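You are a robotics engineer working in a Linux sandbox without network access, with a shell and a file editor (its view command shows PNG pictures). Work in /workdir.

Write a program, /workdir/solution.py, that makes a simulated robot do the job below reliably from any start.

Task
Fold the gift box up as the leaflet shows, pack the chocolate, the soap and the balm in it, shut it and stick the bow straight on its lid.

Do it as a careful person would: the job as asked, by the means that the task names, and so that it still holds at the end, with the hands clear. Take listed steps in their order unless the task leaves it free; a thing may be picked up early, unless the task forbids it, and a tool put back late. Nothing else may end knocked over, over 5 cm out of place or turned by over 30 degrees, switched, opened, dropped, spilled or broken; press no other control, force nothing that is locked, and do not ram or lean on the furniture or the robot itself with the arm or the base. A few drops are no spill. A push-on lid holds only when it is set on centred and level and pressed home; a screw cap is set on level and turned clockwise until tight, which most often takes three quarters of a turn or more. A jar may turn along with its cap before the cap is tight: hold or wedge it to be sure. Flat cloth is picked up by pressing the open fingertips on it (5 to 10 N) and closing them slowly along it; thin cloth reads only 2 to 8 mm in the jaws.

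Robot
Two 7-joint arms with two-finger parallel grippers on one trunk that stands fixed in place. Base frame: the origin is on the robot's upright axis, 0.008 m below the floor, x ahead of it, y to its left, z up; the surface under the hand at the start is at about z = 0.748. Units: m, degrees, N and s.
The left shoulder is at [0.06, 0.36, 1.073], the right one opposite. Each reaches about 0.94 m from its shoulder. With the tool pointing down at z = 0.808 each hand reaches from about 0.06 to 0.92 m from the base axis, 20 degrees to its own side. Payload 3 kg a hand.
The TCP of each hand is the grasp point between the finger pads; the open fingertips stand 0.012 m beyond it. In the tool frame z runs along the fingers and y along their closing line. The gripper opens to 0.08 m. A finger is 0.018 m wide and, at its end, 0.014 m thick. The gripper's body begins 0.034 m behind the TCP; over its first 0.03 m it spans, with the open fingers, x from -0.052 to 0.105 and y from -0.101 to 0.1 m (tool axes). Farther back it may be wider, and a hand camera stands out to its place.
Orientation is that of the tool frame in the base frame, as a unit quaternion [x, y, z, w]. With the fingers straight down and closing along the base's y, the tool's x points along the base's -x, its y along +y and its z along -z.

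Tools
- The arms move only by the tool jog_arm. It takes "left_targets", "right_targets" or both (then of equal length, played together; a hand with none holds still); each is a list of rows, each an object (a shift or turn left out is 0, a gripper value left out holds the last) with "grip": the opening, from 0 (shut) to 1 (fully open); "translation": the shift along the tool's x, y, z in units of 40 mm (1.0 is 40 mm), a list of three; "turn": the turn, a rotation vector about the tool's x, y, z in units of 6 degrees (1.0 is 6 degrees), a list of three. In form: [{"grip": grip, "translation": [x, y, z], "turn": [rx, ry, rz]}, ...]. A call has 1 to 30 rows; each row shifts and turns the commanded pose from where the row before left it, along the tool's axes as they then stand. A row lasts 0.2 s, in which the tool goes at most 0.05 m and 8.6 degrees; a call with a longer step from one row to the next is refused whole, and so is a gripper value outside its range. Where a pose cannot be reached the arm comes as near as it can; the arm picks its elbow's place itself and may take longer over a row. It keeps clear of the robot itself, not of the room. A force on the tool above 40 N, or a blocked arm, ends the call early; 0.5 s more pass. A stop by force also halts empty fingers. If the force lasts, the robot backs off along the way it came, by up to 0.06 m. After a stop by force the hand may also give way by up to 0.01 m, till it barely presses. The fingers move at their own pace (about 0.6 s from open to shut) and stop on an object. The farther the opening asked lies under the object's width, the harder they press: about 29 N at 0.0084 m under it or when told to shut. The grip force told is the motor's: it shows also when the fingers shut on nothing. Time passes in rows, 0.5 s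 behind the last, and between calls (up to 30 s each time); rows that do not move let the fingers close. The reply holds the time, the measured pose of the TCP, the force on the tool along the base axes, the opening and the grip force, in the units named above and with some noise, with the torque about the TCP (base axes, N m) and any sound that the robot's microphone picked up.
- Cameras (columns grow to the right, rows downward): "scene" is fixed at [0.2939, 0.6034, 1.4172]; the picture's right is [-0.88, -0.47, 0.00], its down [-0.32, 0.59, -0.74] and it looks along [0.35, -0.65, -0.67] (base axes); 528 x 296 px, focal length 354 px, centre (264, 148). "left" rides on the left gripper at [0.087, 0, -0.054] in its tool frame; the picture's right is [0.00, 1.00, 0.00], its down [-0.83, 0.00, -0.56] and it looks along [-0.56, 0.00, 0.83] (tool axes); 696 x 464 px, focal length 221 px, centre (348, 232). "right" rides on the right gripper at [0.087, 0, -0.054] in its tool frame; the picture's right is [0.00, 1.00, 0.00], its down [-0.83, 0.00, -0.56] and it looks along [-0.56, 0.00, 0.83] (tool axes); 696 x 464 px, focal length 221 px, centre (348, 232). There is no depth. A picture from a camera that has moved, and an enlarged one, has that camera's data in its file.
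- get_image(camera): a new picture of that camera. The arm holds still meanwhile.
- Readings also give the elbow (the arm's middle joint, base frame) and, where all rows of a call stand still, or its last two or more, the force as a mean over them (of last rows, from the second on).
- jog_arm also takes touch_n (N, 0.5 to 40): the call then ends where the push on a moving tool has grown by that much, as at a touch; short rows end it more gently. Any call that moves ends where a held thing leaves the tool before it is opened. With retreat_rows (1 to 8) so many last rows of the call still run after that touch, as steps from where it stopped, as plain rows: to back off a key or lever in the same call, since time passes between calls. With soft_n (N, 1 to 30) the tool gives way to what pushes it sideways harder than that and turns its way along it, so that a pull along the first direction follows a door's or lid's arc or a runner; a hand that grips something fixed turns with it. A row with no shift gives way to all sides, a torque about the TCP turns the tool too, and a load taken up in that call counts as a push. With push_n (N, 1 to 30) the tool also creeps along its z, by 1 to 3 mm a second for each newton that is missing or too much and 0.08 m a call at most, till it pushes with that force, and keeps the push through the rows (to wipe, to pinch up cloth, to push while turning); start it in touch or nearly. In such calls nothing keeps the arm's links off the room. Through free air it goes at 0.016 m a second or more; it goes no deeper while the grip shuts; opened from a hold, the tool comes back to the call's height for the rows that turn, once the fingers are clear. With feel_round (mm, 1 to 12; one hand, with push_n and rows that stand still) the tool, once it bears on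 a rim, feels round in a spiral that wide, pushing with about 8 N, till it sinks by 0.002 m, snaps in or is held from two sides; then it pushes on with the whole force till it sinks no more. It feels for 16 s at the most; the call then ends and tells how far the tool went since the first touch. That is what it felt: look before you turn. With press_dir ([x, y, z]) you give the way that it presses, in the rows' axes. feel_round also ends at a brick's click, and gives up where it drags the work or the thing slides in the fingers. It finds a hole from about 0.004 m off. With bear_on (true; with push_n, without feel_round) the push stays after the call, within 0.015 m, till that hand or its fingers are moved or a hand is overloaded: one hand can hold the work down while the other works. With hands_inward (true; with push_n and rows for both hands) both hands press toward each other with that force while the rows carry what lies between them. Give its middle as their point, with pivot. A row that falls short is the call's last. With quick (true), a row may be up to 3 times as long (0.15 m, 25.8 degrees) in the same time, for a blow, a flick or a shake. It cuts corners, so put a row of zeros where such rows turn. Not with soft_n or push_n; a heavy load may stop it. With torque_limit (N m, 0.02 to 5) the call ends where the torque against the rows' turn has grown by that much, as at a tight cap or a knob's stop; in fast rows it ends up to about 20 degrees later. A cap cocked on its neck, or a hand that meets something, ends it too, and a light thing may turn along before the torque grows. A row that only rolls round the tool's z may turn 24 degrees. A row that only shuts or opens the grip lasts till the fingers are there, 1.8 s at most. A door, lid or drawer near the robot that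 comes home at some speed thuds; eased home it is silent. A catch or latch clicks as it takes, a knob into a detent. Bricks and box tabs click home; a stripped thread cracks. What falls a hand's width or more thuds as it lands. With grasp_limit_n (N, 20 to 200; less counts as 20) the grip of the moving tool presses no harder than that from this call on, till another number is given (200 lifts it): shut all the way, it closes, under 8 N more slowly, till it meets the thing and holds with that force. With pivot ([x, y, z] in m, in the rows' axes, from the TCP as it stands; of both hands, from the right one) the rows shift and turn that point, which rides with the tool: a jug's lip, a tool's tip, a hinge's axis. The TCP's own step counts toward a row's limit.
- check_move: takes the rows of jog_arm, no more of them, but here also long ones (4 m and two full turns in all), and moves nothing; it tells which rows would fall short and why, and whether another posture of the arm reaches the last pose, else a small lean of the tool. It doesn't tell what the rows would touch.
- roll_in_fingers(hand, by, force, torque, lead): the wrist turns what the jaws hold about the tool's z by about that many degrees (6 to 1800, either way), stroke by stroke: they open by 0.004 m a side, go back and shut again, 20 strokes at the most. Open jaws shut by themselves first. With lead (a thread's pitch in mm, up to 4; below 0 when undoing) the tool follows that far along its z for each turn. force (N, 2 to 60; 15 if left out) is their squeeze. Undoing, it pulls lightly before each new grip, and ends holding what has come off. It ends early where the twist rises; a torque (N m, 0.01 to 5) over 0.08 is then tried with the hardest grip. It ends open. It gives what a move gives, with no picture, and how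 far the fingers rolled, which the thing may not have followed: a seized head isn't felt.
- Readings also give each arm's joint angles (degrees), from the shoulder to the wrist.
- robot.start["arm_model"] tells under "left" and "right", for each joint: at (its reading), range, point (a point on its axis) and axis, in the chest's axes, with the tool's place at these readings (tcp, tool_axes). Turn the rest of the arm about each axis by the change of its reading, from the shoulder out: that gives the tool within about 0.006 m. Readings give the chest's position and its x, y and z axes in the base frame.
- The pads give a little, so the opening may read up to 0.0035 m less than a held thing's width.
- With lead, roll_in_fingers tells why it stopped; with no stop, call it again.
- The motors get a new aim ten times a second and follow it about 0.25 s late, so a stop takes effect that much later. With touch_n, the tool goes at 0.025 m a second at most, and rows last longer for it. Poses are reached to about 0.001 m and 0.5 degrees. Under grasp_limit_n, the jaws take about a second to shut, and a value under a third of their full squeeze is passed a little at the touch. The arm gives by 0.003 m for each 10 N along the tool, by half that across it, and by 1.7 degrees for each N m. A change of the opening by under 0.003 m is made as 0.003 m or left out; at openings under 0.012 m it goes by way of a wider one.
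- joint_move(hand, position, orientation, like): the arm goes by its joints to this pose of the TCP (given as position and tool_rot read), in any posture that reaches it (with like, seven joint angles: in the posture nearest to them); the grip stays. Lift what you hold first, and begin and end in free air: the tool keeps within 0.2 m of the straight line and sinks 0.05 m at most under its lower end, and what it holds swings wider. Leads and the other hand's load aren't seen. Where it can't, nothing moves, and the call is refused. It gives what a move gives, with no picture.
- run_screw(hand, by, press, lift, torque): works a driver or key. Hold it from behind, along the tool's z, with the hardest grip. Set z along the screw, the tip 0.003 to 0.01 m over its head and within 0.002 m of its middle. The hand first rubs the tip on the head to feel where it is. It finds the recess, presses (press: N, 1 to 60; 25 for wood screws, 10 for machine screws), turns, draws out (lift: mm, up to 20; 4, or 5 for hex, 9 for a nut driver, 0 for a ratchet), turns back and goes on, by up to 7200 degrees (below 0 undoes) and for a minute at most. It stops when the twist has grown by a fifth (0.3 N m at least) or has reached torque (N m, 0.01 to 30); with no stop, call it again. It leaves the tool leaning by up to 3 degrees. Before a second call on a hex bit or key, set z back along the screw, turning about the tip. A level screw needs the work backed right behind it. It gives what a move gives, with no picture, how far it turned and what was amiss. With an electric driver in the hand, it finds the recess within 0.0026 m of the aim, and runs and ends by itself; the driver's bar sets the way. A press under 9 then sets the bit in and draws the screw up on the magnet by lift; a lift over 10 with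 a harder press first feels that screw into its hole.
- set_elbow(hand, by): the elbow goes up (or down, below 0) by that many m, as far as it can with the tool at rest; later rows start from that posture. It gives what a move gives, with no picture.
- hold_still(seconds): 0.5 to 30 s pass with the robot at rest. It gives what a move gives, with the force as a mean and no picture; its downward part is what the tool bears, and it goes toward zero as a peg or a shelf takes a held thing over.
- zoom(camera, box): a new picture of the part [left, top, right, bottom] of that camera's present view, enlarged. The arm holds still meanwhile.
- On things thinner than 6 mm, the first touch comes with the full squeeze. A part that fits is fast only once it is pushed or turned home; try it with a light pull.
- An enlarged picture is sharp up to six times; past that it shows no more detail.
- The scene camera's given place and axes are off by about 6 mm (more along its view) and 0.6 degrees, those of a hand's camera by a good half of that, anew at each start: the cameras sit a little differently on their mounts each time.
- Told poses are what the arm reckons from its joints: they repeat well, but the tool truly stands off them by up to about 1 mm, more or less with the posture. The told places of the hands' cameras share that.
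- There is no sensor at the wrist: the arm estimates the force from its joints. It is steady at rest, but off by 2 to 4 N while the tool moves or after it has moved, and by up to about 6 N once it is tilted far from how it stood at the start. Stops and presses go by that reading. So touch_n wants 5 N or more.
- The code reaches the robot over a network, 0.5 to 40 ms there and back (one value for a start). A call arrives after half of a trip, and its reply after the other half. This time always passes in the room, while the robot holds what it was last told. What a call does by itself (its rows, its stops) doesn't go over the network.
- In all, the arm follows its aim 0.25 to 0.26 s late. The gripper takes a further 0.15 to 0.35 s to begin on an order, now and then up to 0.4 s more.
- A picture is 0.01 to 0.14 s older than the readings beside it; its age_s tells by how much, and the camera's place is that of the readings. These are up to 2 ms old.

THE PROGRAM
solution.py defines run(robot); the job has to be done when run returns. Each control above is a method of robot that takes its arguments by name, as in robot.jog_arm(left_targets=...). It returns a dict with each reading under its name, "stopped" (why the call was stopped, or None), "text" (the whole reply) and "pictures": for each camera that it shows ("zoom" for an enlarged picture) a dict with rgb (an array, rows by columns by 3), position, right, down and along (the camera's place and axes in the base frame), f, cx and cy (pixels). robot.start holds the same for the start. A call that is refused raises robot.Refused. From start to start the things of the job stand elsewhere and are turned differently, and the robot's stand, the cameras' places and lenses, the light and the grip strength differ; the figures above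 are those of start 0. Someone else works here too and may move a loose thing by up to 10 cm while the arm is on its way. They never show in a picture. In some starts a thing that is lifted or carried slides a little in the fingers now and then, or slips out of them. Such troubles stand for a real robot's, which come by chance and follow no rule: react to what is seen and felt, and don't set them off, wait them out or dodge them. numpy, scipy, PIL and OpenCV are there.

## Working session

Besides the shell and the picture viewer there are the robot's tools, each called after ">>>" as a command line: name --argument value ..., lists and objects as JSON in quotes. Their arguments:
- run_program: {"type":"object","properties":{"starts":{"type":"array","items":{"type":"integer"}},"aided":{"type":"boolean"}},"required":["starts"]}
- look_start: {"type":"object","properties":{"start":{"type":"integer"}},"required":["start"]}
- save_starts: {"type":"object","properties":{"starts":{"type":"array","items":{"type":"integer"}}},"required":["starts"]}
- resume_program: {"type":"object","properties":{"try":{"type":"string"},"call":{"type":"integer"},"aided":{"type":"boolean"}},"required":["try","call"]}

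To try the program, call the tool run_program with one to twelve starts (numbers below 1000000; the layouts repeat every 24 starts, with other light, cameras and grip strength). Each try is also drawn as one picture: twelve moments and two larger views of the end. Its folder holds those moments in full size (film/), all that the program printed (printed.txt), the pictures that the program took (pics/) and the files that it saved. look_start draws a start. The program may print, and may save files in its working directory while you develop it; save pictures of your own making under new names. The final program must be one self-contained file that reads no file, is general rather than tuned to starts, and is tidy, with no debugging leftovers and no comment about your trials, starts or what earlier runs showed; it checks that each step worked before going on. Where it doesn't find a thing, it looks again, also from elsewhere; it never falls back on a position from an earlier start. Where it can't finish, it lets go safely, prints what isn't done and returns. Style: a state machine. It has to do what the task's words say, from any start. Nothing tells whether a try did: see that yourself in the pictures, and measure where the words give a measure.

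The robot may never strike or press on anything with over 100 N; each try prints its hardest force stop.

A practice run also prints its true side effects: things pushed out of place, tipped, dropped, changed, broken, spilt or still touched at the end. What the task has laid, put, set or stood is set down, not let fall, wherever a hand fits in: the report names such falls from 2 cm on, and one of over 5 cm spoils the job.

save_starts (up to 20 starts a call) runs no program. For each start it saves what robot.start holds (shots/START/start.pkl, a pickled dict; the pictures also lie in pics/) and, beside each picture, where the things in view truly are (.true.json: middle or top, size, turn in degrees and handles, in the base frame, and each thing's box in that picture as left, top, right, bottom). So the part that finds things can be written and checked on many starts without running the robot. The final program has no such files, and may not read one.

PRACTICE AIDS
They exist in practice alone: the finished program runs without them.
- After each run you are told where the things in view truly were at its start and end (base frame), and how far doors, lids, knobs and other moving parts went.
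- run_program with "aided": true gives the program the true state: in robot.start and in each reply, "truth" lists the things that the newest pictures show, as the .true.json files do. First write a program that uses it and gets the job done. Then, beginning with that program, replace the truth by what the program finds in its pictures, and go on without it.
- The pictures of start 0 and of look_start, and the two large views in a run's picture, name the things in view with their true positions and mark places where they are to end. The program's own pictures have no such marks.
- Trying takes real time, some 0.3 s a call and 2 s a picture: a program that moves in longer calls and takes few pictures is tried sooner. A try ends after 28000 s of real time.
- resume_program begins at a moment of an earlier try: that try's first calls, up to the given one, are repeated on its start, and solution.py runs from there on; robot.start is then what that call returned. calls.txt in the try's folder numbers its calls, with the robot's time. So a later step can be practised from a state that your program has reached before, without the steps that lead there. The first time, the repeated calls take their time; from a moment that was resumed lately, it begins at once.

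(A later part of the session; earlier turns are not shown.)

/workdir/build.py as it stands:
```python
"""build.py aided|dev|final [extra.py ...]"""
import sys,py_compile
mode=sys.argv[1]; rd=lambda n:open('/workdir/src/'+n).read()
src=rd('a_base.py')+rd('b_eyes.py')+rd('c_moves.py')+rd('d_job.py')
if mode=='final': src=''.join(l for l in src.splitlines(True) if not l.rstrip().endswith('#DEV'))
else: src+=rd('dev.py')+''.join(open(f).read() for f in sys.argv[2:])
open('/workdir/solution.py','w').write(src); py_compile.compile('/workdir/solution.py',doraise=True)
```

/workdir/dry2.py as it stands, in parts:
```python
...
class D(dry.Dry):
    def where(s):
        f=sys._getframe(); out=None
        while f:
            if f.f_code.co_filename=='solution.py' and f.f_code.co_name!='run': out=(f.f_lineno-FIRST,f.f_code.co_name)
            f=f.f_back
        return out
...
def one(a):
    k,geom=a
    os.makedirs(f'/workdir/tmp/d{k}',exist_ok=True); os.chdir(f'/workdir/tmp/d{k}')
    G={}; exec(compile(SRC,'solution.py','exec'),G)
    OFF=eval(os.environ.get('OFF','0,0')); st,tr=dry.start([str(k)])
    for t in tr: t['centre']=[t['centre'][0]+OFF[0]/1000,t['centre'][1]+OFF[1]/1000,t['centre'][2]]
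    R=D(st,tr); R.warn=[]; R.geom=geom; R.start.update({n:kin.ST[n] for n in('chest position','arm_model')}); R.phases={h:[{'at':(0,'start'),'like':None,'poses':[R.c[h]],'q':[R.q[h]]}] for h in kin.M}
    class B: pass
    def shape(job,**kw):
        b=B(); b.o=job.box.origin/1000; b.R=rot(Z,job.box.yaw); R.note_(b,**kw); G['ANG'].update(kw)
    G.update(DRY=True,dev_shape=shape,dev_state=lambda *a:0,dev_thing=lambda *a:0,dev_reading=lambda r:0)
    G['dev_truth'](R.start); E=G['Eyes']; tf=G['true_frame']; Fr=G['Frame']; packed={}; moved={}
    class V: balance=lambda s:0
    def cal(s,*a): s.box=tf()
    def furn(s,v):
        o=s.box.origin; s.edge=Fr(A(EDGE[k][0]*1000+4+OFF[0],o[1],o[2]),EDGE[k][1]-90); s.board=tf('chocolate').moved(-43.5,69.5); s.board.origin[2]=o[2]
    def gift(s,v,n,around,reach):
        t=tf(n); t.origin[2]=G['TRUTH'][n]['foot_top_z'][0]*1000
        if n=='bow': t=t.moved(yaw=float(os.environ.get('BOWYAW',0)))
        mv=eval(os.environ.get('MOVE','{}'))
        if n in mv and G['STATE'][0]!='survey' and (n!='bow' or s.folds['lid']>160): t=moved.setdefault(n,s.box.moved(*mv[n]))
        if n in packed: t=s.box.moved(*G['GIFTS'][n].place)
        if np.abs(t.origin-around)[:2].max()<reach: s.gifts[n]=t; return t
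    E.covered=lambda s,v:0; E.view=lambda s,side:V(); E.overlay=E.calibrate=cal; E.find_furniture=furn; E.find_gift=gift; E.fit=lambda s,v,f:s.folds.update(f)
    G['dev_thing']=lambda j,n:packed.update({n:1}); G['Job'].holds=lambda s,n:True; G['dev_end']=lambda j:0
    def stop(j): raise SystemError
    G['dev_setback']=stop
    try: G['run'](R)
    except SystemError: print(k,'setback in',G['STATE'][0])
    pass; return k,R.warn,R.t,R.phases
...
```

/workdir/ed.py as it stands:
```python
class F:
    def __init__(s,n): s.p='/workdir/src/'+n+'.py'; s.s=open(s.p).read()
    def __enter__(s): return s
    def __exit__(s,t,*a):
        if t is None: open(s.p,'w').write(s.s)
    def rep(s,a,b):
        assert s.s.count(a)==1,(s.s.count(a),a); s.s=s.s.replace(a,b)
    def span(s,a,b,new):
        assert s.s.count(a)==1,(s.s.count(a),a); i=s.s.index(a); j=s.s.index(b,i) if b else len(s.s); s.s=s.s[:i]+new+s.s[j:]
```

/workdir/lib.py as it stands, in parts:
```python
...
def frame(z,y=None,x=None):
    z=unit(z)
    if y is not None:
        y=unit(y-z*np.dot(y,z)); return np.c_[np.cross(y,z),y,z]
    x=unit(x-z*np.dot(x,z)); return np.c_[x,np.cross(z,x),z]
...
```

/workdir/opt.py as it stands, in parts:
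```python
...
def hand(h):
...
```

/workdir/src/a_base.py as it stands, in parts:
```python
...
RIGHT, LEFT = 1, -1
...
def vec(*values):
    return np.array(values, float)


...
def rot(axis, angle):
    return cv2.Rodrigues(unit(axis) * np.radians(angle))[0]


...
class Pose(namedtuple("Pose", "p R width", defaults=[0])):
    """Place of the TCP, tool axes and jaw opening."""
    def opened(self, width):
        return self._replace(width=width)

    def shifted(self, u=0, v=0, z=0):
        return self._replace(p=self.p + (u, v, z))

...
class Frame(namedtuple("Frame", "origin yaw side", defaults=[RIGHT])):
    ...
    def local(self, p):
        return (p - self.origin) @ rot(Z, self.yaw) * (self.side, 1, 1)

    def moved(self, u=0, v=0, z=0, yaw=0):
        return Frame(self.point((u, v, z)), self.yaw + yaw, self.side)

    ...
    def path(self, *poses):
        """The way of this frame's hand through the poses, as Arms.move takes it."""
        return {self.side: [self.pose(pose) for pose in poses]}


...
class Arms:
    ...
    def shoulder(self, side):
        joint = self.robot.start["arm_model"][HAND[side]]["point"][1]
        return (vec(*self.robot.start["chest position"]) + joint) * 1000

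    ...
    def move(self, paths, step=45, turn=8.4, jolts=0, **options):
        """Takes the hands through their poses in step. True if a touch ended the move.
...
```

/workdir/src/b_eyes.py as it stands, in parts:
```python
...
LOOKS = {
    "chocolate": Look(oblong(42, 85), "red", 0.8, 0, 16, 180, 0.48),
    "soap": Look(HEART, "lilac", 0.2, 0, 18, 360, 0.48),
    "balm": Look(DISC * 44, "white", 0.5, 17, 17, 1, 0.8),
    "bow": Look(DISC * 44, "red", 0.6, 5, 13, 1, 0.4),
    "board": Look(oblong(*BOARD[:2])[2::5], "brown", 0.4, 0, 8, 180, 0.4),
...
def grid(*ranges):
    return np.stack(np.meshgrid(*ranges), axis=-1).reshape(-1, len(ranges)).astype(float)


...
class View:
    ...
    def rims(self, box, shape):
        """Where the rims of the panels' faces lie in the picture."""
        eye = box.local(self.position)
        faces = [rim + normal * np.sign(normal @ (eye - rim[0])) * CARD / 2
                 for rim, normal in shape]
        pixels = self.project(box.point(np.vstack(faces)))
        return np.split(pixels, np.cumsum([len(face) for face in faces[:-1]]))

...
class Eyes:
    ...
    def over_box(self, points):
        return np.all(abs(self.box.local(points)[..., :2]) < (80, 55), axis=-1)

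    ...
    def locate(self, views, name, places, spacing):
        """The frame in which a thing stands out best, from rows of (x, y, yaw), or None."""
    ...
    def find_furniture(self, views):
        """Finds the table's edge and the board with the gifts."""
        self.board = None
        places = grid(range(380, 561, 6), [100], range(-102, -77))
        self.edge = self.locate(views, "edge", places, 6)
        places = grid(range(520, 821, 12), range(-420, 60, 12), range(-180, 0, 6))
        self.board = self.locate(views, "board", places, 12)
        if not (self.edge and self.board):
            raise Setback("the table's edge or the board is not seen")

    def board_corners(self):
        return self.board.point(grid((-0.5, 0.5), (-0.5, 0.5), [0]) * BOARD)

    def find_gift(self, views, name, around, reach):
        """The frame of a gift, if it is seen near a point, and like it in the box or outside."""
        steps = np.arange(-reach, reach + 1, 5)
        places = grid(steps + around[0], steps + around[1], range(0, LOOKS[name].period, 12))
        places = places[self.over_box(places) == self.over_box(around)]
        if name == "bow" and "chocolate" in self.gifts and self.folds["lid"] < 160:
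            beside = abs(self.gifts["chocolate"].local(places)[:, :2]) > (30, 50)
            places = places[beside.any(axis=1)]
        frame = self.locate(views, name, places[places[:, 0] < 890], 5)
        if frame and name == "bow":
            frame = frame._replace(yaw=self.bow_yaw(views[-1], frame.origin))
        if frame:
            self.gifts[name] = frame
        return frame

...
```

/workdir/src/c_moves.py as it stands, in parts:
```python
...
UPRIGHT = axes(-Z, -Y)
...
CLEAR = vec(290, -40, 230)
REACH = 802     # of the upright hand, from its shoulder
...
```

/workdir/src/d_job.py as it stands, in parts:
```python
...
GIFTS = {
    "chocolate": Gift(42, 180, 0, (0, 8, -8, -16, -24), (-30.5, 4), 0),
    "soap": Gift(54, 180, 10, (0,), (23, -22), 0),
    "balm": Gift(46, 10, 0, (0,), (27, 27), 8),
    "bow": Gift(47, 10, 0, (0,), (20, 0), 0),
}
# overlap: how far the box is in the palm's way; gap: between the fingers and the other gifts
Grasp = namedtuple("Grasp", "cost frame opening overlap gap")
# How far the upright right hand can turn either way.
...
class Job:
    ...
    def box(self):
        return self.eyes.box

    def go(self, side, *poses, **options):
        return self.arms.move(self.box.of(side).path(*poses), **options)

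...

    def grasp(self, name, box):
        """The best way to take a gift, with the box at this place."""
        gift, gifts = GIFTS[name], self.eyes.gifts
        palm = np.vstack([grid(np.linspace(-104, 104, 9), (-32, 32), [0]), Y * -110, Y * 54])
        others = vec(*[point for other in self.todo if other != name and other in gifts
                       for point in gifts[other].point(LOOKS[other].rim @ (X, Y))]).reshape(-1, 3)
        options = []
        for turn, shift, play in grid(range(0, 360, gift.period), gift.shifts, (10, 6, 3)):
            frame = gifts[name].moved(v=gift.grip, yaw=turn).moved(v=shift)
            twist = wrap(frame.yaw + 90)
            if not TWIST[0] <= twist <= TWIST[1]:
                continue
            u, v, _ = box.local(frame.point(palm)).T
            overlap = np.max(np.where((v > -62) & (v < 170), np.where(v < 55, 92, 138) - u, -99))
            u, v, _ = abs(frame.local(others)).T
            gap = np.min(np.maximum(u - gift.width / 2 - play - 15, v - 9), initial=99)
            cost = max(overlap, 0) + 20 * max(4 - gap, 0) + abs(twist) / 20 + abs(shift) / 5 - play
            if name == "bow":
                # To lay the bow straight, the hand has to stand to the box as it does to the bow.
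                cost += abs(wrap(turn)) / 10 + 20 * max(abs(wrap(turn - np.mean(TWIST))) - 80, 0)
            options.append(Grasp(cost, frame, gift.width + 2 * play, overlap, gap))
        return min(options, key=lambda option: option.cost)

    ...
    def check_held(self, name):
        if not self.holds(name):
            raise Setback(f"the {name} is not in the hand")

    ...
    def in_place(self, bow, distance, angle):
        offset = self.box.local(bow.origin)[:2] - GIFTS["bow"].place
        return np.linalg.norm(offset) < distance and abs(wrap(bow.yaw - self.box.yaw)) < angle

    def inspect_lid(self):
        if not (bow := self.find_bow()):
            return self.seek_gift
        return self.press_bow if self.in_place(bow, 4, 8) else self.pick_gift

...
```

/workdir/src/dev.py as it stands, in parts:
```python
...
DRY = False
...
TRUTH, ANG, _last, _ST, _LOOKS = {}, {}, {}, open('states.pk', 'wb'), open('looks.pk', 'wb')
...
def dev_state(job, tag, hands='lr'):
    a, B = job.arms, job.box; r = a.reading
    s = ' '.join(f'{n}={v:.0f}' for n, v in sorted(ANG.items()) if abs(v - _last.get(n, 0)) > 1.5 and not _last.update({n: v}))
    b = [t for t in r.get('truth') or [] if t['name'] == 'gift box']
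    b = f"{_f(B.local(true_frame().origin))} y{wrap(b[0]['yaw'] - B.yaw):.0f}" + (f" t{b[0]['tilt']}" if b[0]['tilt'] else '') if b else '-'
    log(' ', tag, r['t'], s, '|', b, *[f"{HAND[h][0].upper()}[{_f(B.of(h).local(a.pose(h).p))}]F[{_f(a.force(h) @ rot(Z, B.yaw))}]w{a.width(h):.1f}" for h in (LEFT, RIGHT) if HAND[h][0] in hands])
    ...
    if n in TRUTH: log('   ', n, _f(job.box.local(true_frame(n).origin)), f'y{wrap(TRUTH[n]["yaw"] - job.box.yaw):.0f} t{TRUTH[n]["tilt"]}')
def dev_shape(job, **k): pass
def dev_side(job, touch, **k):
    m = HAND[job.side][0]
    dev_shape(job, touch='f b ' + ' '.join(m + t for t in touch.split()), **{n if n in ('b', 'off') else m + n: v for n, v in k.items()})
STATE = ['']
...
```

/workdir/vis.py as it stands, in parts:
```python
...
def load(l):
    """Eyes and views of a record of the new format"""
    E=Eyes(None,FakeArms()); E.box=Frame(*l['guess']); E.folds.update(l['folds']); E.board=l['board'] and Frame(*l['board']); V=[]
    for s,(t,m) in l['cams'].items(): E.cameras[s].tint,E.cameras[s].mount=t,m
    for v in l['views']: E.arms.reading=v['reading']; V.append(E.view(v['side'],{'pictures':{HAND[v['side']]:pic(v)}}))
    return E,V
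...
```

```bash
cd /workdir && sed -i "s/    for t in tr: t\['centre'\]=/    for t in [t for t in tr if 'centre' in t]: t['centre']=/" dry2.py && cat > off.sh <<'E'
#!/bin/bash
# off.sh dx,dy ... : dry run with stand offsets, only shortfalls
for o in "$@"; do echo "=== $o"; OFF=$o python3 dry2.py $KS 2>&1 | grep -E "SHORT|setback|Error" | sed -E 's/ ([lr]J[0-9]|arms[^:]*|[lr].wrist5[^:]*):[-0-9]+\([^)]*\)//g' | cut -c1-200; done
E
chmod +x off.sh; time ./off.sh 0,0 100,0 100,-50 50,-50 0,-100
```

```text
=== 0,0
=== 100,0
1 setback in pick_gift
2 setback in pick_gift
6 setback in pick_gift
12 setback in pick_gift
13 setback in pick_gift
18 setback in fold_ears
19 setback in pick_gift
20 setback in pick_gift
3 setback in pick_gift
4 setback in pick_gift
15 setback in pick_gift
21 setback in pick_gift
22 setback in pick_gift
23 setback in pick_gift
105 find_blank l.SHORT:-176(s5 x2)[5,13]
115 turn_blank l.SHORT:-138(s13 x3)[5,13,18]
116 turn_blank l.SHORT:-147(s13 x3)[5,13,18]
117 turn_blank l.SHORT:-234(s13 x3)[5,13,18]
119 turn_blank l.SHORT:-201(s13 x2)[5,13]
121 turn_blank l.SHORT:-172(s13 x2)[5,13]
130 slide_blank l.SHORT:-183(s13 x2)[5,13]
131 slide_blank l.SHORT:-190(s13 x2)[5,13]
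141 slide_blank l.SHORT:-202(s13 x2)[5,13]
145 slide_blank l.SHORT:-165(s5 x2)[5,13]
152 grip_front l.SHORT:-210(s5 x2)[5,13]
231 hold_front r.SHORT:-160(s22 x2)[20,22]
261 fold_ears r.SHORT:-2(s18 x1)[18]
266 fold_ears r.SHORT:-40(s18 x1)[18]
268 fold_ears r.SHORT:-5(s18 x1)[18]
269 fold_ears r.SHORT:-9(s18 x1)[18]
271 fold_ears r.SHORT:-10(s18 x1)[18]
311 right_back r.SHORT:-35(s20 x7)[5,7,10,13,15,20,22]
312 right_back r.SHORT:-53(s22 x6)[5,10,13,15,20,22]
314 right_back r.SHORT:-15(s22 x2)[20,22]
315 right_back r.SHORT:-27(s22 x2)[20,22]
324 lock_side r.SHORT:-125(s22 x2)[20,22]
327 lock_side r.SHORT:-78(s22 x2)[20,22]
333 lock_side r.SHORT:-70(s22 x2)[20,22]
337 lock_side r.SHORT:-59(s22 x2)[20,22]
344 lock_side r.SHORT:-46(s22 x1)[22]
345 lock_side r.SHORT:-37(s22 x1)[22]
348 lock_side r.SHORT:-30(s20 x8)[2,5,7,10,13,15,20,22]
352 lock_side r.SHORT:-133(s22 x2)[20,22]
361 lock_side r.SHORT:-191(s20 x2)[20,22]
487 inspect_box r.SHORT:-27(s2 x3)[2,4,22]
502 seek_gift r.SHORT:-92(s4 x3)[2,4,22]
519 make_room r.SHORT:-78(s2 x1)[2]
530 pick_gift r.SHORT:-112(s4 x13)[1,2,4,6,11,12,13,15,19,20,21,22,23]
536 pick_gift r.SHORT:-143(s22 x15)[1,2,3,4,6,7,11,12,13,15,19,20,21,22,23]
537 pick_gift r.SHORT:-162(s22 x15)[1,2,3,4,6,7,11,12,13,15,19,20,21,22,23]
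541 pick_gift r.SHORT:-109(s4 x5)[2,4,7,11,22]
545 pick_gift r.SHORT:-112(s4 x4)[2,4,11,22]
552 bring_back r.SHORT:-135(s2 x1)[2]
567 pack_gift r.SHORT:-47(s2 x3)[2,4,22]
570 pack_gift r.SHORT:-41(s2 x3)[2,4,22]
575 pack_gift r.SHORT:-41(s2 x3)[2,4,22]
576 pack_gift r.SHORT:-47(s2 x3)[2,4,22]
592 fold_wings r.SHORT:-8(s20 x1)[20]
593 fold_wings r.SHORT:-4(s20 x1)[20]
594 fold_wings r.SHORT:-4(s20 x1)[20]
598 fold_wings r.SHORT:-3(s20 x1)[20]
626 insert_wings l.SHORT:-17(s16 x1)[16] r.SHORT:-34(s20 x12)[5,6,7,10,11,12,13,14,15,20,21,22]
628 insert_wings l.SHORT:-33(s16 x1)[16] r.SHORT:-26(s20 x10)[5,6,7,10,11,13,15,20,21,22]
629 insert_wings l.SHORT:-37(s16 x1)[16] r.SHORT:-24(s20 x9)[5,6,7,10,11,13,15,20,22]
634 insert_wings l.SHORT:-209(s16 x1)[16] r.SHORT:-169(s6 x9)[5,6,7,10,11,13,15,20,22]
639 insert_wings l.SHORT:-216(s16 x1)[16] r.SHORT:-176(s6 x7)[5,6,7,10,11,13,15]
641 insert_wings l.SHORT:-236(s16 x1)[16] r.SHORT:-187(s6 x7)[5,6,7,10,11,13,15]
645 insert_wings l.SHORT:-164(s16 x1)[16] r.SHORT:-130(s6 x7)[5,6,7,10,11,13,15]
646 insert_wings l.SHORT:-150(s16 x1)[16] r.SHORT:-127(s6 x7)[5,6,7,10,11,13,15]
654 shut_lid l.SHORT:-165(s16 x1)[16]
655 shut_lid r.SHORT:-185(s7 x7)[5,6,7,10,11,13,15]
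682 shut_lid l.SHORT:-2(s16 x1)[16]
710 inspect_lid r.SHORT:-23(s5 x2)[5,7]
718 lay_bow r.SHORT:-32(s5 x2)[5,7]
720 lay_bow r.SHORT:-31(s5 x2)[5,7]
723 lay_bow r.SHORT:-31(s5 x2)[5,7]
724 lay_bow r.SHORT:-33(s5 x2)[5,7]
731 press_bow r.SHORT:-33(s5 x2)[5,7]
733 press_bow r.SHORT:-32(s5 x2)[5,7]
738 press_bow r.SHORT:-33(s5 x2)[5,7]
739 press_bow r.SHORT:-23(s5 x2)[5,7]
742 press_bow r.SHORT:-169(s7 x2)[5,7]
=== 100,-50
6 setback in pick_gift
18 setback in pick_gift
20 setback in pick_gift
15 setback in pick_gift
21 setback in pick_gift
22 setback in pick_gift
23 setback in pick_gift
105 find_blank l.SHORT:-177(s15 x3)[5,15,18]
115 turn_blank l.SHORT:-91(s18 x4)[5,13,15,18]
116 turn_blank l.SHORT:-101(s18 x4)[5,13,15,18]
117 turn_blank l.SHORT:-83(s15 x4)[5,13,15,18]
119 turn_blank l.SHORT:-82(s15 x3)[5,15,18]
121 turn_blank l.SHORT:-159(s15 x3)[5,15,18]
130 slide_blank l.SHORT:-167(s15 x3)[5,15,18]
131 slide_blank l.SHORT:-172(s15 x3)[5,15,18]
141 slide_blank l.SHORT:-187(s15 x3)[5,15,18]
145 slide_blank l.SHORT:-161(s15 x3)[5,15,18]
152 grip_front l.SHORT:-202(s15 x3)[5,15,18]
231 hold_front r.SHORT:-191(s13 x3)[10,13,20]
311 right_back r.SHORT:-21(s18 x3)[10,18,20]
312 right_back r.SHORT:-58(s13 x4)[10,13,18,20]
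314 right_back r.SHORT:-21(s13 x2)[10,13]
315 right_back r.SHORT:-30(s13 x2)[10,13]
324 lock_side r.SHORT:-131(s13 x2)[10,13]
327 lock_side r.SHORT:-204(s13 x2)[10,13]
333 lock_side r.SHORT:-227(s13 x2)[10,13]
337 lock_side r.SHORT:-258(s13 x2)[10,13]
344 lock_side r.SHORT:-268(s13 x2)[10,13]
345 lock_side r.SHORT:-255(s13 x2)[10,13]
348 lock_side r.SHORT:-15(s18 x4)[10,13,18,20]
352 lock_side r.SHORT:-198(s13 x3)[10,13,20]
361 lock_side r.SHORT:-350(s13 x3)[10,13,20]
487 inspect_box r.SHORT:-57(s1 x1)[1]
502 seek_gift r.SHORT:-87(s1 x1)[1]
530 pick_gift r.SHORT:-90(s22 x10)[1,6,12,15,18,19,20,21,22,23]
536 pick_gift r.SHORT:-130(s22 x10)[6,12,13,15,18,19,20,21,22,23]
537 pick_gift r.SHORT:-150(s22 x11)[1,6,12,13,15,18,19,20,21,22,23]
541 pick_gift r.SHORT:-19(s19 x4)[1,12,13,19]
545 pick_gift r.SHORT:-14(s19 x2)[12,19]
567 pack_gift r.SHORT:-45(s1 x1)[1]
570 pack_gift r.SHORT:-28(s1 x1)[1]
575 pack_gift r.SHORT:-28(s1 x1)[1]
576 pack_gift r.SHORT:-45(s1 x1)[1]
626 insert_wings r.SHORT:-21(s20 x11)[4,5,6,7,10,13,15,16,20,21,22]
628 insert_wings r.SHORT:-15(s20 x4)[4,13,15,20]
629 insert_wings r.SHORT:-13(s20 x2)[4,20]
634 insert_wings r.SHORT:-156(s4 x4)[4,7,15,20]
639 insert_wings r.SHORT:-165(s4 x3)[4,7,15]
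641 insert_wings r.SHORT:-177(s4 x3)[4,7,15]
645 insert_wings r.SHORT:-121(s4 x3)[4,7,15]
646 insert_wings r.SHORT:-123(s4 x3)[4,7,15]
655 shut_lid r.SHORT:-168(s7 x3)[4,7,15]
682 shut_lid l.SHORT:-6(s6 x3)[6,16,20]
710 inspect_lid r.SHORT:-82(s11 x2)[11,13]
718 lay_bow r.SHORT:-92(s11 x2)[11,13]
720 lay_bow r.SHORT:-91(s11 x2)[11,13]
723 lay_bow r.SHORT:-91(s11 x2)[11,13]
724 lay_bow r.SHORT:-93(s11 x2)[11,13]
731 press_bow r.SHORT:-93(s11 x2)[11,13]
733 press_bow r.SHORT:-92(s11 x2)[11,13]
738 press_bow r.SHORT:-93(s11 x2)[11,13]
739 press_bow r.SHORT:-82(s11 x2)[11,13]
742 press_bow r.SHORT:-211(s11 x2)[11,13]
=== 50,-50
18 setback in pick_gift
22 setback in pick_gift
487 inspect_box r.SHORT:-57(s18 x1)[18]
502 seek_gift r.SHORT:-93(s18 x1)[18]
530 pick_gift r.SHORT:-133(s18 x2)[18,22]
536 pick_gift r.SHORT:-132(s18 x2)[18,22]
537 pick_gift r.SHORT:-137(s18 x3)[18,20,22]
541 pick_gift r.SHORT:-28(s18 x2)[18,20]
545 pick_gift r.SHORT:-34(s18 x1)[18]
567 pack_gift r.SHORT:-95(s18 x1)[18]
570 pack_gift r.SHORT:-90(s18 x1)[18]
575 pack_gift r.SHORT:-90(s18 x1)[18]
576 pack_gift r.SHORT:-95(s18 x1)[18]
=== 0,-100
real	4m33.421s
user	8m26.787s
sys	0m1.169s
```

>>> save_starts --starts '[2423,2447,2471,2495,2519,2543,2567,2591,2615,2639,2663,2687,2711,2735,2759,2783,2807,2831,2855,2879]'

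```text
shots/2423: start.pkl, pics/000_scene.true.json, pics/000_right.true.json, pics/000_left.true.json
shots/2447: start.pkl, pics/000_scene.true.json, pics/000_right.true.json, pics/000_left.true.json
shots/2471: start.pkl, pics/000_scene.true.json, pics/000_right.true.json, pics/000_left.true.json
shots/2495: start.pkl, pics/000_scene.true.json, pics/000_right.true.json, pics/000_left.true.json
shots/2519: start.pkl, pics/000_scene.true.json, pics/000_right.true.json, pics/000_left.true.json
shots/2543: start.pkl, pics/000_scene.true.json, pics/000_right.true.json, pics/000_left.true.json
shots/2567: start.pkl, pics/000_scene.true.json, pics/000_right.true.json, pics/000_left.true.json
shots/2591: start.pkl, pics/000_scene.true.json, pics/000_right.true.json, pics/000_left.true.json
shots/2615: start.pkl, pics/000_scene.true.json, pics/000_right.true.json, pics/000_left.true.json
shots/2639: start.pkl, pics/000_scene.true.json, pics/000_right.true.json, pics/000_left.true.json
shots/2663: start.pkl, pics/000_scene.true.json, pics/000_right.true.json, pics/000_left.true.json
shots/2687: start.pkl, pics/000_scene.true.json, pics/000_right.true.json, pics/000_left.true.json
shots/2711: start.pkl, pics/000_scene.true.json, pics/000_right.true.json, pics/000_left.true.json
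shots/2735: start.pkl, pics/000_scene.true.json, pics/000_right.true.json, pics/000_left.true.json
shots/2759: start.pkl, pics/000_scene.true.json, pics/000_right.true.json, pics/000_left.true.json
shots/2783: start.pkl, pics/000_scene.true.json, pics/000_right.true.json, pics/000_left.true.json
shots/2807: start.pkl, pics/000_scene.true.json, pics/000_right.true.json, pics/000_left.true.json
shots/2831: start.pkl, pics/000_scene.true.json, pics/000_right.true.json, pics/000_left.true.json
shots/2855: start.pkl, pics/000_scene.true.json, pics/000_right.true.json, pics/000_left.true.json
shots/2879: start.pkl, pics/000_scene.true.json, pics/000_right.true.json, pics/000_left.true.json
```

>>> save_starts --starts '[2411,2435,2459,2483,2507,2531,2555,2579,2414,2438,2462,2486,2510,2534,2558,2582,2408,2432,2456,2480]'

```text
shots/2411: start.pkl, pics/000_scene.true.json, pics/000_right.true.json, pics/000_left.true.json
shots/2435: start.pkl, pics/000_scene.true.json, pics/000_right.true.json, pics/000_left.true.json
shots/2459: start.pkl, pics/000_scene.true.json, pics/000_right.true.json, pics/000_left.true.json
shots/2483: start.pkl, pics/000_scene.true.json, pics/000_right.true.json, pics/000_left.true.json
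shots/2507: start.pkl, pics/000_scene.true.json, pics/000_right.true.json, pics/000_left.true.json
shots/2531: start.pkl, pics/000_scene.true.json, pics/000_right.true.json, pics/000_left.true.json
shots/2555: start.pkl, pics/000_scene.true.json, pics/000_right.true.json, pics/000_left.true.json
shots/2579: start.pkl, pics/000_scene.true.json, pics/000_right.true.json, pics/000_left.true.json
shots/2414: start.pkl, pics/000_scene.true.json, pics/000_right.true.json, pics/000_left.true.json
shots/2438: start.pkl, pics/000_scene.true.json, pics/000_right.true.json, pics/000_left.true.json
shots/2462: start.pkl, pics/000_scene.true.json, pics/000_right.true.json, pics/000_left.true.json
shots/2486: start.pkl, pics/000_scene.true.json, pics/000_right.true.json, pics/000_left.true.json
shots/2510: start.pkl, pics/000_scene.true.json, pics/000_right.true.json, pics/000_left.true.json
shots/2534: start.pkl, pics/000_scene.true.json, pics/000_right.true.json, pics/000_left.true.json
shots/2558: start.pkl, pics/000_scene.true.json, pics/000_right.true.json, pics/000_left.true.json
shots/2582: start.pkl, pics/000_scene.true.json, pics/000_right.true.json, pics/000_left.true.json
shots/2408: start.pkl, pics/000_scene.true.json, pics/000_right.true.json, pics/000_left.true.json
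shots/2432: start.pkl, pics/000_scene.true.json, pics/000_right.true.json, pics/000_left.true.json
shots/2456: start.pkl, pics/000_scene.true.json, pics/000_right.true.json, pics/000_left.true.json
shots/2480: start.pkl, pics/000_scene.true.json, pics/000_right.true.json, pics/000_left.true.json
```

```bash
cd /workdir && cat > tmp/offs.py <<'E'
import json,glob,numpy as np,collections,pickle,sys
sys.path.insert(0,'/workdir')
P={}
for d in glob.glob('shots/*'):
    k=int(d.split('/')[1])
    for f in glob.glob(d+'/pics/*.true.json'):
        j=json.load(open(f)); j=j['things'] if isinstance(j,dict) else j
        for t in j:
            if t['name']=='gift box': P[k]=np.array(t['centre'][:2])*1000
for f in glob.glob('runs/0[67]*/states.pk'):
    k=int(f.split('start')[1].split('/')[0].split('_')[0])
    try:
        h=open(f,'rb')
        for i in range(4):
            r=pickle.load(h)
            for t in r.get('truth') or []:
                if t['name']=='gift box' and r['t']<7: P[k]=np.array(t['centre'][:2])*1000
    except Exception as e: pass
O=collections.defaultdict(lambda:collections.defaultdict(list))
for k,p in sorted(P.items()): O[k%24][tuple((np.round((p-P[k%24])/10)*10).astype(int).tolist())].append(k)
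print(len(P))
for l,o in sorted(O.items()):
    if len(o)>1: print(l,{a:(len(v) if a==(0,0) else v) for a,v in o.items()})
E
python3 tmp/offs.py
```

```text
244
8 {(0, 0): 5, (50, 50): [56], (100, 0): [1016, 1040, 1064, 1088, 1112, 2408]}
11 {(0, 0): 14, (50, -50): [83, 2579]}
14 {(0, 0): 10, (50, -50): [86, 1022, 2438, 2462], (0, -100): [1070, 2486]}
23 {(0, 0): 23, (100, -50): [119, 2471, 2735, 2759, 2831, 2879]}
```

```bash
cd /workdir && cp -r src tmp/src_072 && python3 - <<'E'
from ed import F
with F('d_job') as f:
    f.rep('''# overlap: how far the box is in the palm's way; gap: between the fingers and the other gifts
Grasp = namedtuple("Grasp", "cost frame opening overlap gap")''','''# overlap: how far the box is in the palm's way; gap: between the fingers and the other gifts;
# pull: how far the gift has to come forward before the upright hand can reach it
Grasp = namedtuple("Grasp", "cost frame opening overlap gap pull")''')
    f.rep('''    def grasp(self, name, box):''','''    def excess(self, frame):
        """How far a frame lies beyond the easy reach of the upright right hand."""
        return max(np.linalg.norm((frame.origin - self.arms.shoulder(RIGHT))[:2]) - REACH + 5, 0)

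    def stance(self, frame):
        """The axes of the hand that takes the next gift. It leans to reach a far one."""
        excess = self.excess(frame)
        return rot(X, min(8 + excess / 4.5, 20) if excess else GIFTS[self.todo[0]].lean) @ UPRIGHT

    def grasp(self, name, box):''')
    f.rep('''        others = vec(*[point for other in self.todo if other != name and other in gifts
                       for point in gifts[other].point(LOOKS[other].rim @ (X, Y))]).reshape(-1, 3)
''','''        rims = {key: gifts[key].point(LOOKS[key].rim @ (X, Y)) for key in self.todo if key in gifts}
        own, others = rims.pop(name), np.vstack([np.zeros((0, 3)), *rims.values()])
''')
    f.rep('''            u, v, _ = box.local(frame.point(palm)).T
''','''            excess, ahead = self.excess(frame), -frame.local(self.arms.shoulder(RIGHT))[1]
            pull = min((excess + 15) * REACH / max(ahead, 1), 100) if excess else 0
            u, v, _ = box.local(frame.moved(v=-pull - 35 if pull else 0).point(palm)).T
''')
    f.rep('''            u, v, _ = abs(frame.local(others)).T
            gap = np.min(np.maximum(u - gift.width / 2 - play - 15, v - 9), initial=99)
            cost = max(overlap, 0) + 20 * max(4 - gap, 0) + abs(twist) / 20 + abs(shift) / 5 - play
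            if name == "bow":''','''            u, v, _ = frame.local(others).T
            front = frame.local(own)[:, 1].min() - pull if pull else -9
            gaps = np.max([abs(u) - gift.width / 2 - play - 15, v - 9, front - v], axis=0)
            gap = gaps.min(initial=99)
            cost = max(overlap, 0) + 20 * max(4 - gap, 0) + abs(twist) / 20 + abs(shift) / 5 - play
            if pull:
                cost += 10 * pull
            elif name == "bow":''')
    f.rep('gift.width + 2 * play, overlap, gap))','gift.width + 2 * play, overlap, gap, pull))')
E
sed -n '/def pick_gift/,/def bring_back/p' src/d_job.py; sed -n '/def let_go/,/def undone/p' src/d_job.py
```

```text
    def pick_gift(self):
        name = self.todo[0]
        gift = GIFTS[name]
        R = rot(X, gift.lean) @ UPRIGHT
        _, last, _, overlap, _ = self.grasp(name, self.box)
        if overlap > 0 and not self.eyes.over_box(last.origin):
            return self.make_room
        for height in (90, 190):
            self.arms.move(last.path(Pose(Z * height, R, 80)))
            if seen := self.eyes.find_gift([self.eyes.view(RIGHT)], name, last.origin, 110):
                break
        _, frame, wide, _, _ = self.grasp(name, self.box)
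        if not seen or np.linalg.norm(frame.origin - last.origin) > 10:
            return self.seek_gift
        self.arms.move(frame.path(Pose(Z * 90, R, wide), Pose(Z * 40, R, wide)))
        touched = self.arms.move(frame.path(Pose(Z * 17, R, wide)), touch_n=8, step=3)
        height = frame.local(self.arms.pose(RIGHT).p)[2] + touched
        if height > 23:
            raise Setback(f"the fingers met something beside the {name}")
        self.arms.move(frame.path(Pose(Z * height, R)), grasp_limit_n=20)
        dev_state(self, name, "r")  #DEV
        self.check_held(name)
        self.taken = frame
        self.arms.move(frame.path(Pose(Z * 90, R)))
        self.check_held(name)
        return self.bring_back

    def bring_back(self):
    def let_go(self):
        """Sets down what the hands hold, opens them and draws them clear of the box."""
        taken, lifted = self.taken, self.lifted
        self.taken = self.lifted = self.held = None
        self.arms.resume()
        if taken and self.holds(self.todo[0]):
            self.shift_to(RIGHT, self.where(RIGHT) * (1, 1, 0) + Z * 110)
            down = Pose(Z * 17, rot(X, GIFTS[self.todo[0]].lean) @ UPRIGHT)
            self.arms.move(taken.path(down.shifted(z=90), down.shifted(z=20)), step=30)
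            self.arms.move(taken.path(down), touch_n=8, step=3)
        if lifted:
            self.eyes.box = lifted
            self.withdraw(RIGHT)
            self.go(LEFT, front_pinch(15).shifted(z=50), front_pinch(15), step=20)
        for side in sorted(HAND, key=lambda side: 0.8 < self.arms.width(side) < 3.5):
            self.withdraw(side)
        return self.fallback

    def withdraw(self, side):
        hand = self.arms.aim[side].opened(self.arms.width(side) + 12)
        self.arms.move({side: [hand]}, grasp_limit_n=200, jolts=1)
        if np.linalg.norm(self.where(side) - CLEAR) > 100:
            self.arms.move({side: [hand.backed(60)]}, step=15, jolts=1)
            self.shift_to(side, self.where(side) * (1, 1, 0) + Z * CLEAR[2])
            self.shift_to(side, CLEAR)

    def undone(self):
```

```bash
cd /workdir && python3 - <<'E'
from ed import F
with F('d_job') as f:
    f.rep('''        gift = GIFTS[name]
        R = rot(X, gift.lean) @ UPRIGHT
        _, last, _, overlap, _ = self.grasp(name, self.box)
        if overlap > 0 and not self.eyes.over_box(last.origin):
            return self.make_room
        for height in (90, 190):
            self.arms.move(last.path(Pose(Z * height, R, 80)))
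''','''        grasp = self.grasp(name, self.box)
        last = grasp.frame
        if grasp.overlap > 0 and not self.eyes.over_box(last.origin):
            return self.make_room
        for height in (90, 190):
            self.arms.move(last.path(Pose(Z * height, self.stance(last), 80)))
''')
    f.rep('''        _, frame, wide, _, _ = self.grasp(name, self.box)
''','''        grasp = self.grasp(name, self.box)
        frame, wide, R = grasp.frame, grasp.opening, self.stance(grasp.frame)
''')
    f.rep('''        self.taken = frame
        self.arms.move(frame.path(Pose(Z * 90, R)))
        self.check_held(name)
        return self.bring_back
''','''        self.taken = frame
        if grasp.pull:
            return self.bring_near
        self.arms.move(frame.path(Pose(Z * 90, R)))
        self.check_held(name)
        return self.bring_back

    def bring_near(self):
        """Lays a far gift down where the upright hand can take it."""
        frame, grasp = self.taken, self.grasp(self.todo[0], self.box)
        far = Pose(frame.local(self.arms.aim[RIGHT].p), self.stance(frame))
        near = far.shifted(v=-grasp.pull)
        self.arms.move(frame.path(far.shifted(z=12), near.shifted(z=12)), step=15)
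        self.check_held(self.todo[0])
        self.arms.move(frame.path(near), touch_n=8, step=3)
        dev_state(self, "near", "r")  #DEV
        self.taken, hand = None, self.arms.aim[RIGHT].opened(grasp.opening)
        self.arms.move({RIGHT: [hand]})
        self.arms.move({RIGHT: [hand.shifted(z=70)]}, grasp_limit_n=200)
        dev_pulled(self, frame, grasp.pull)  #DEV
        return self.seek_gift
''')
    f.rep('''            down = Pose(Z * 17, rot(X, GIFTS[self.todo[0]].lean) @ UPRIGHT)''','''            down = Pose(Z * 17, self.stance(taken))''')
    f.rep('''self.where(side) * (1, 1, 0) + Z * CLEAR[2])''','''self.where(side) * (1, 1, 0) + (10, -10, CLEAR[2]))''')
    f.rep('self.in_place(bow, 4, 8)','self.in_place(bow, 4, 6)')
with F('b_eyes') as f:
    f.rep('range(380, 561, 6), [100]','range(350, 621, 6), [100]')
    f.rep('grid(range(520, 821, 12), range(-420, 60, 12)','grid(range(496, 857, 12), range(-420, 60, 12)')
    f.rep('''        frame = self.locate(views, name, places[places[:, 0] < 890], 5)''','''        places = places[places[:, 0] < max(self.board_corners()[:, 0].max(), 890)]
        frame = self.locate(views, name, places, 5)''')
with F('dev') as f:
    f.rep('def dev_shape(job, **k): pass\n','def dev_shape(job, **k): pass\ndef dev_pulled(job, frame, pull):\n    if DRY: t = TRUTH[job.todo[0]]; t["centre"] = vec(*t["centre"]) + (frame.point(Y * -pull) - frame.origin) / 1000; print("pulled", job.todo[0], round(pull))\n')
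E
python3 build.py dev; KS=23 ./off.sh 100,-50; OFF=100,-50 python3 dry2.py -g 23 | sed -n '1,3p;/begin_packing\|inspect_box\|seek_gift\|pick_gift\|bring_near\|pack_gift\|bow\|SHORT/p' | cut -c1-200; KS="6 12 15 18 19 20 21 22 23" ./off.sh 50,-50 70,-50
```

```text
=== 100,-50
pulled chocolate 32
pulled soap 44
132 slide_blank l.f+t/table:-5 l.f-t/table:-5 r.f+t/table:-5 r.f-t/table:-5
600 pack_gift r.body/rw:-2
603 pack_gift r.block/lid:3 r.body/li:4 r.body/lo:4 r.body/lt:4 r.body/ri:3 r.body/ro:3 r.body/rt:3
608 pack_gift r.block/lid:3 r.body/li:4 r.body/lo:4 r.body/lt:4 r.body/ri:3 r.body/ro:3 r.body/rt:3
=== 50,-50
=== 70,-50
106 find_blank l.SHORT:-195(s18 x1)[18]
116 turn_blank l.SHORT:-4(s18 x1)[18]
117 turn_blank l.SHORT:-6(s18 x1)[18]
118 turn_blank l.SHORT:-88(s18 x1)[18]
120 turn_blank l.SHORT:-85(s18 x1)[18]
122 turn_blank l.SHORT:-166(s18 x1)[18]
131 slide_blank l.SHORT:-154(s18 x1)[18]
132 slide_blank l.SHORT:-154(s18 x1)[18]
142 slide_blank l.SHORT:-183(s18 x1)[18]
146 slide_blank l.SHORT:-178(s18 x1)[18]
153 grip_front l.SHORT:-219(s18 x1)[18]
659 insert_wings r.SHORT:-8(s20 x2)[18,20]
```

```bash
cd /workdir && python3 - <<'E'
from ed import F
with F('d_job') as f:
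    f.rep('''        self.go(RIGHT, above._replace(p=vec(200, -10, 95)), above, step=30)
''','''        beside = low._replace(p=vec(np.clip(self.where(RIGHT)[0], 200, 245), -10, 95))
        self.go(RIGHT, beside, above, step=30)
''')
E
python3 build.py dev; OFF=100,-50 python3 dry2.py -g 23 | sed -n '/begin_packing\|inspect_box\|seek_gift\|pick_gift\|bring_near\|pack_gift\|bow\|SHORT/p' | cut -c1-200; ./off.sh 0,0
```

```text
604 pack_gift r.block/lid:3 r.body/li:4 r.body/lo:4 r.body/lt:4 r.body/ri:3 r.body/ro:3 r.body/rt:3
609 pack_gift r.block/lid:3 r.body/li:4 r.body/lo:4 r.body/lt:4 r.body/ri:3 r.body/ro:3 r.body/rt:3
=== 0,0
```

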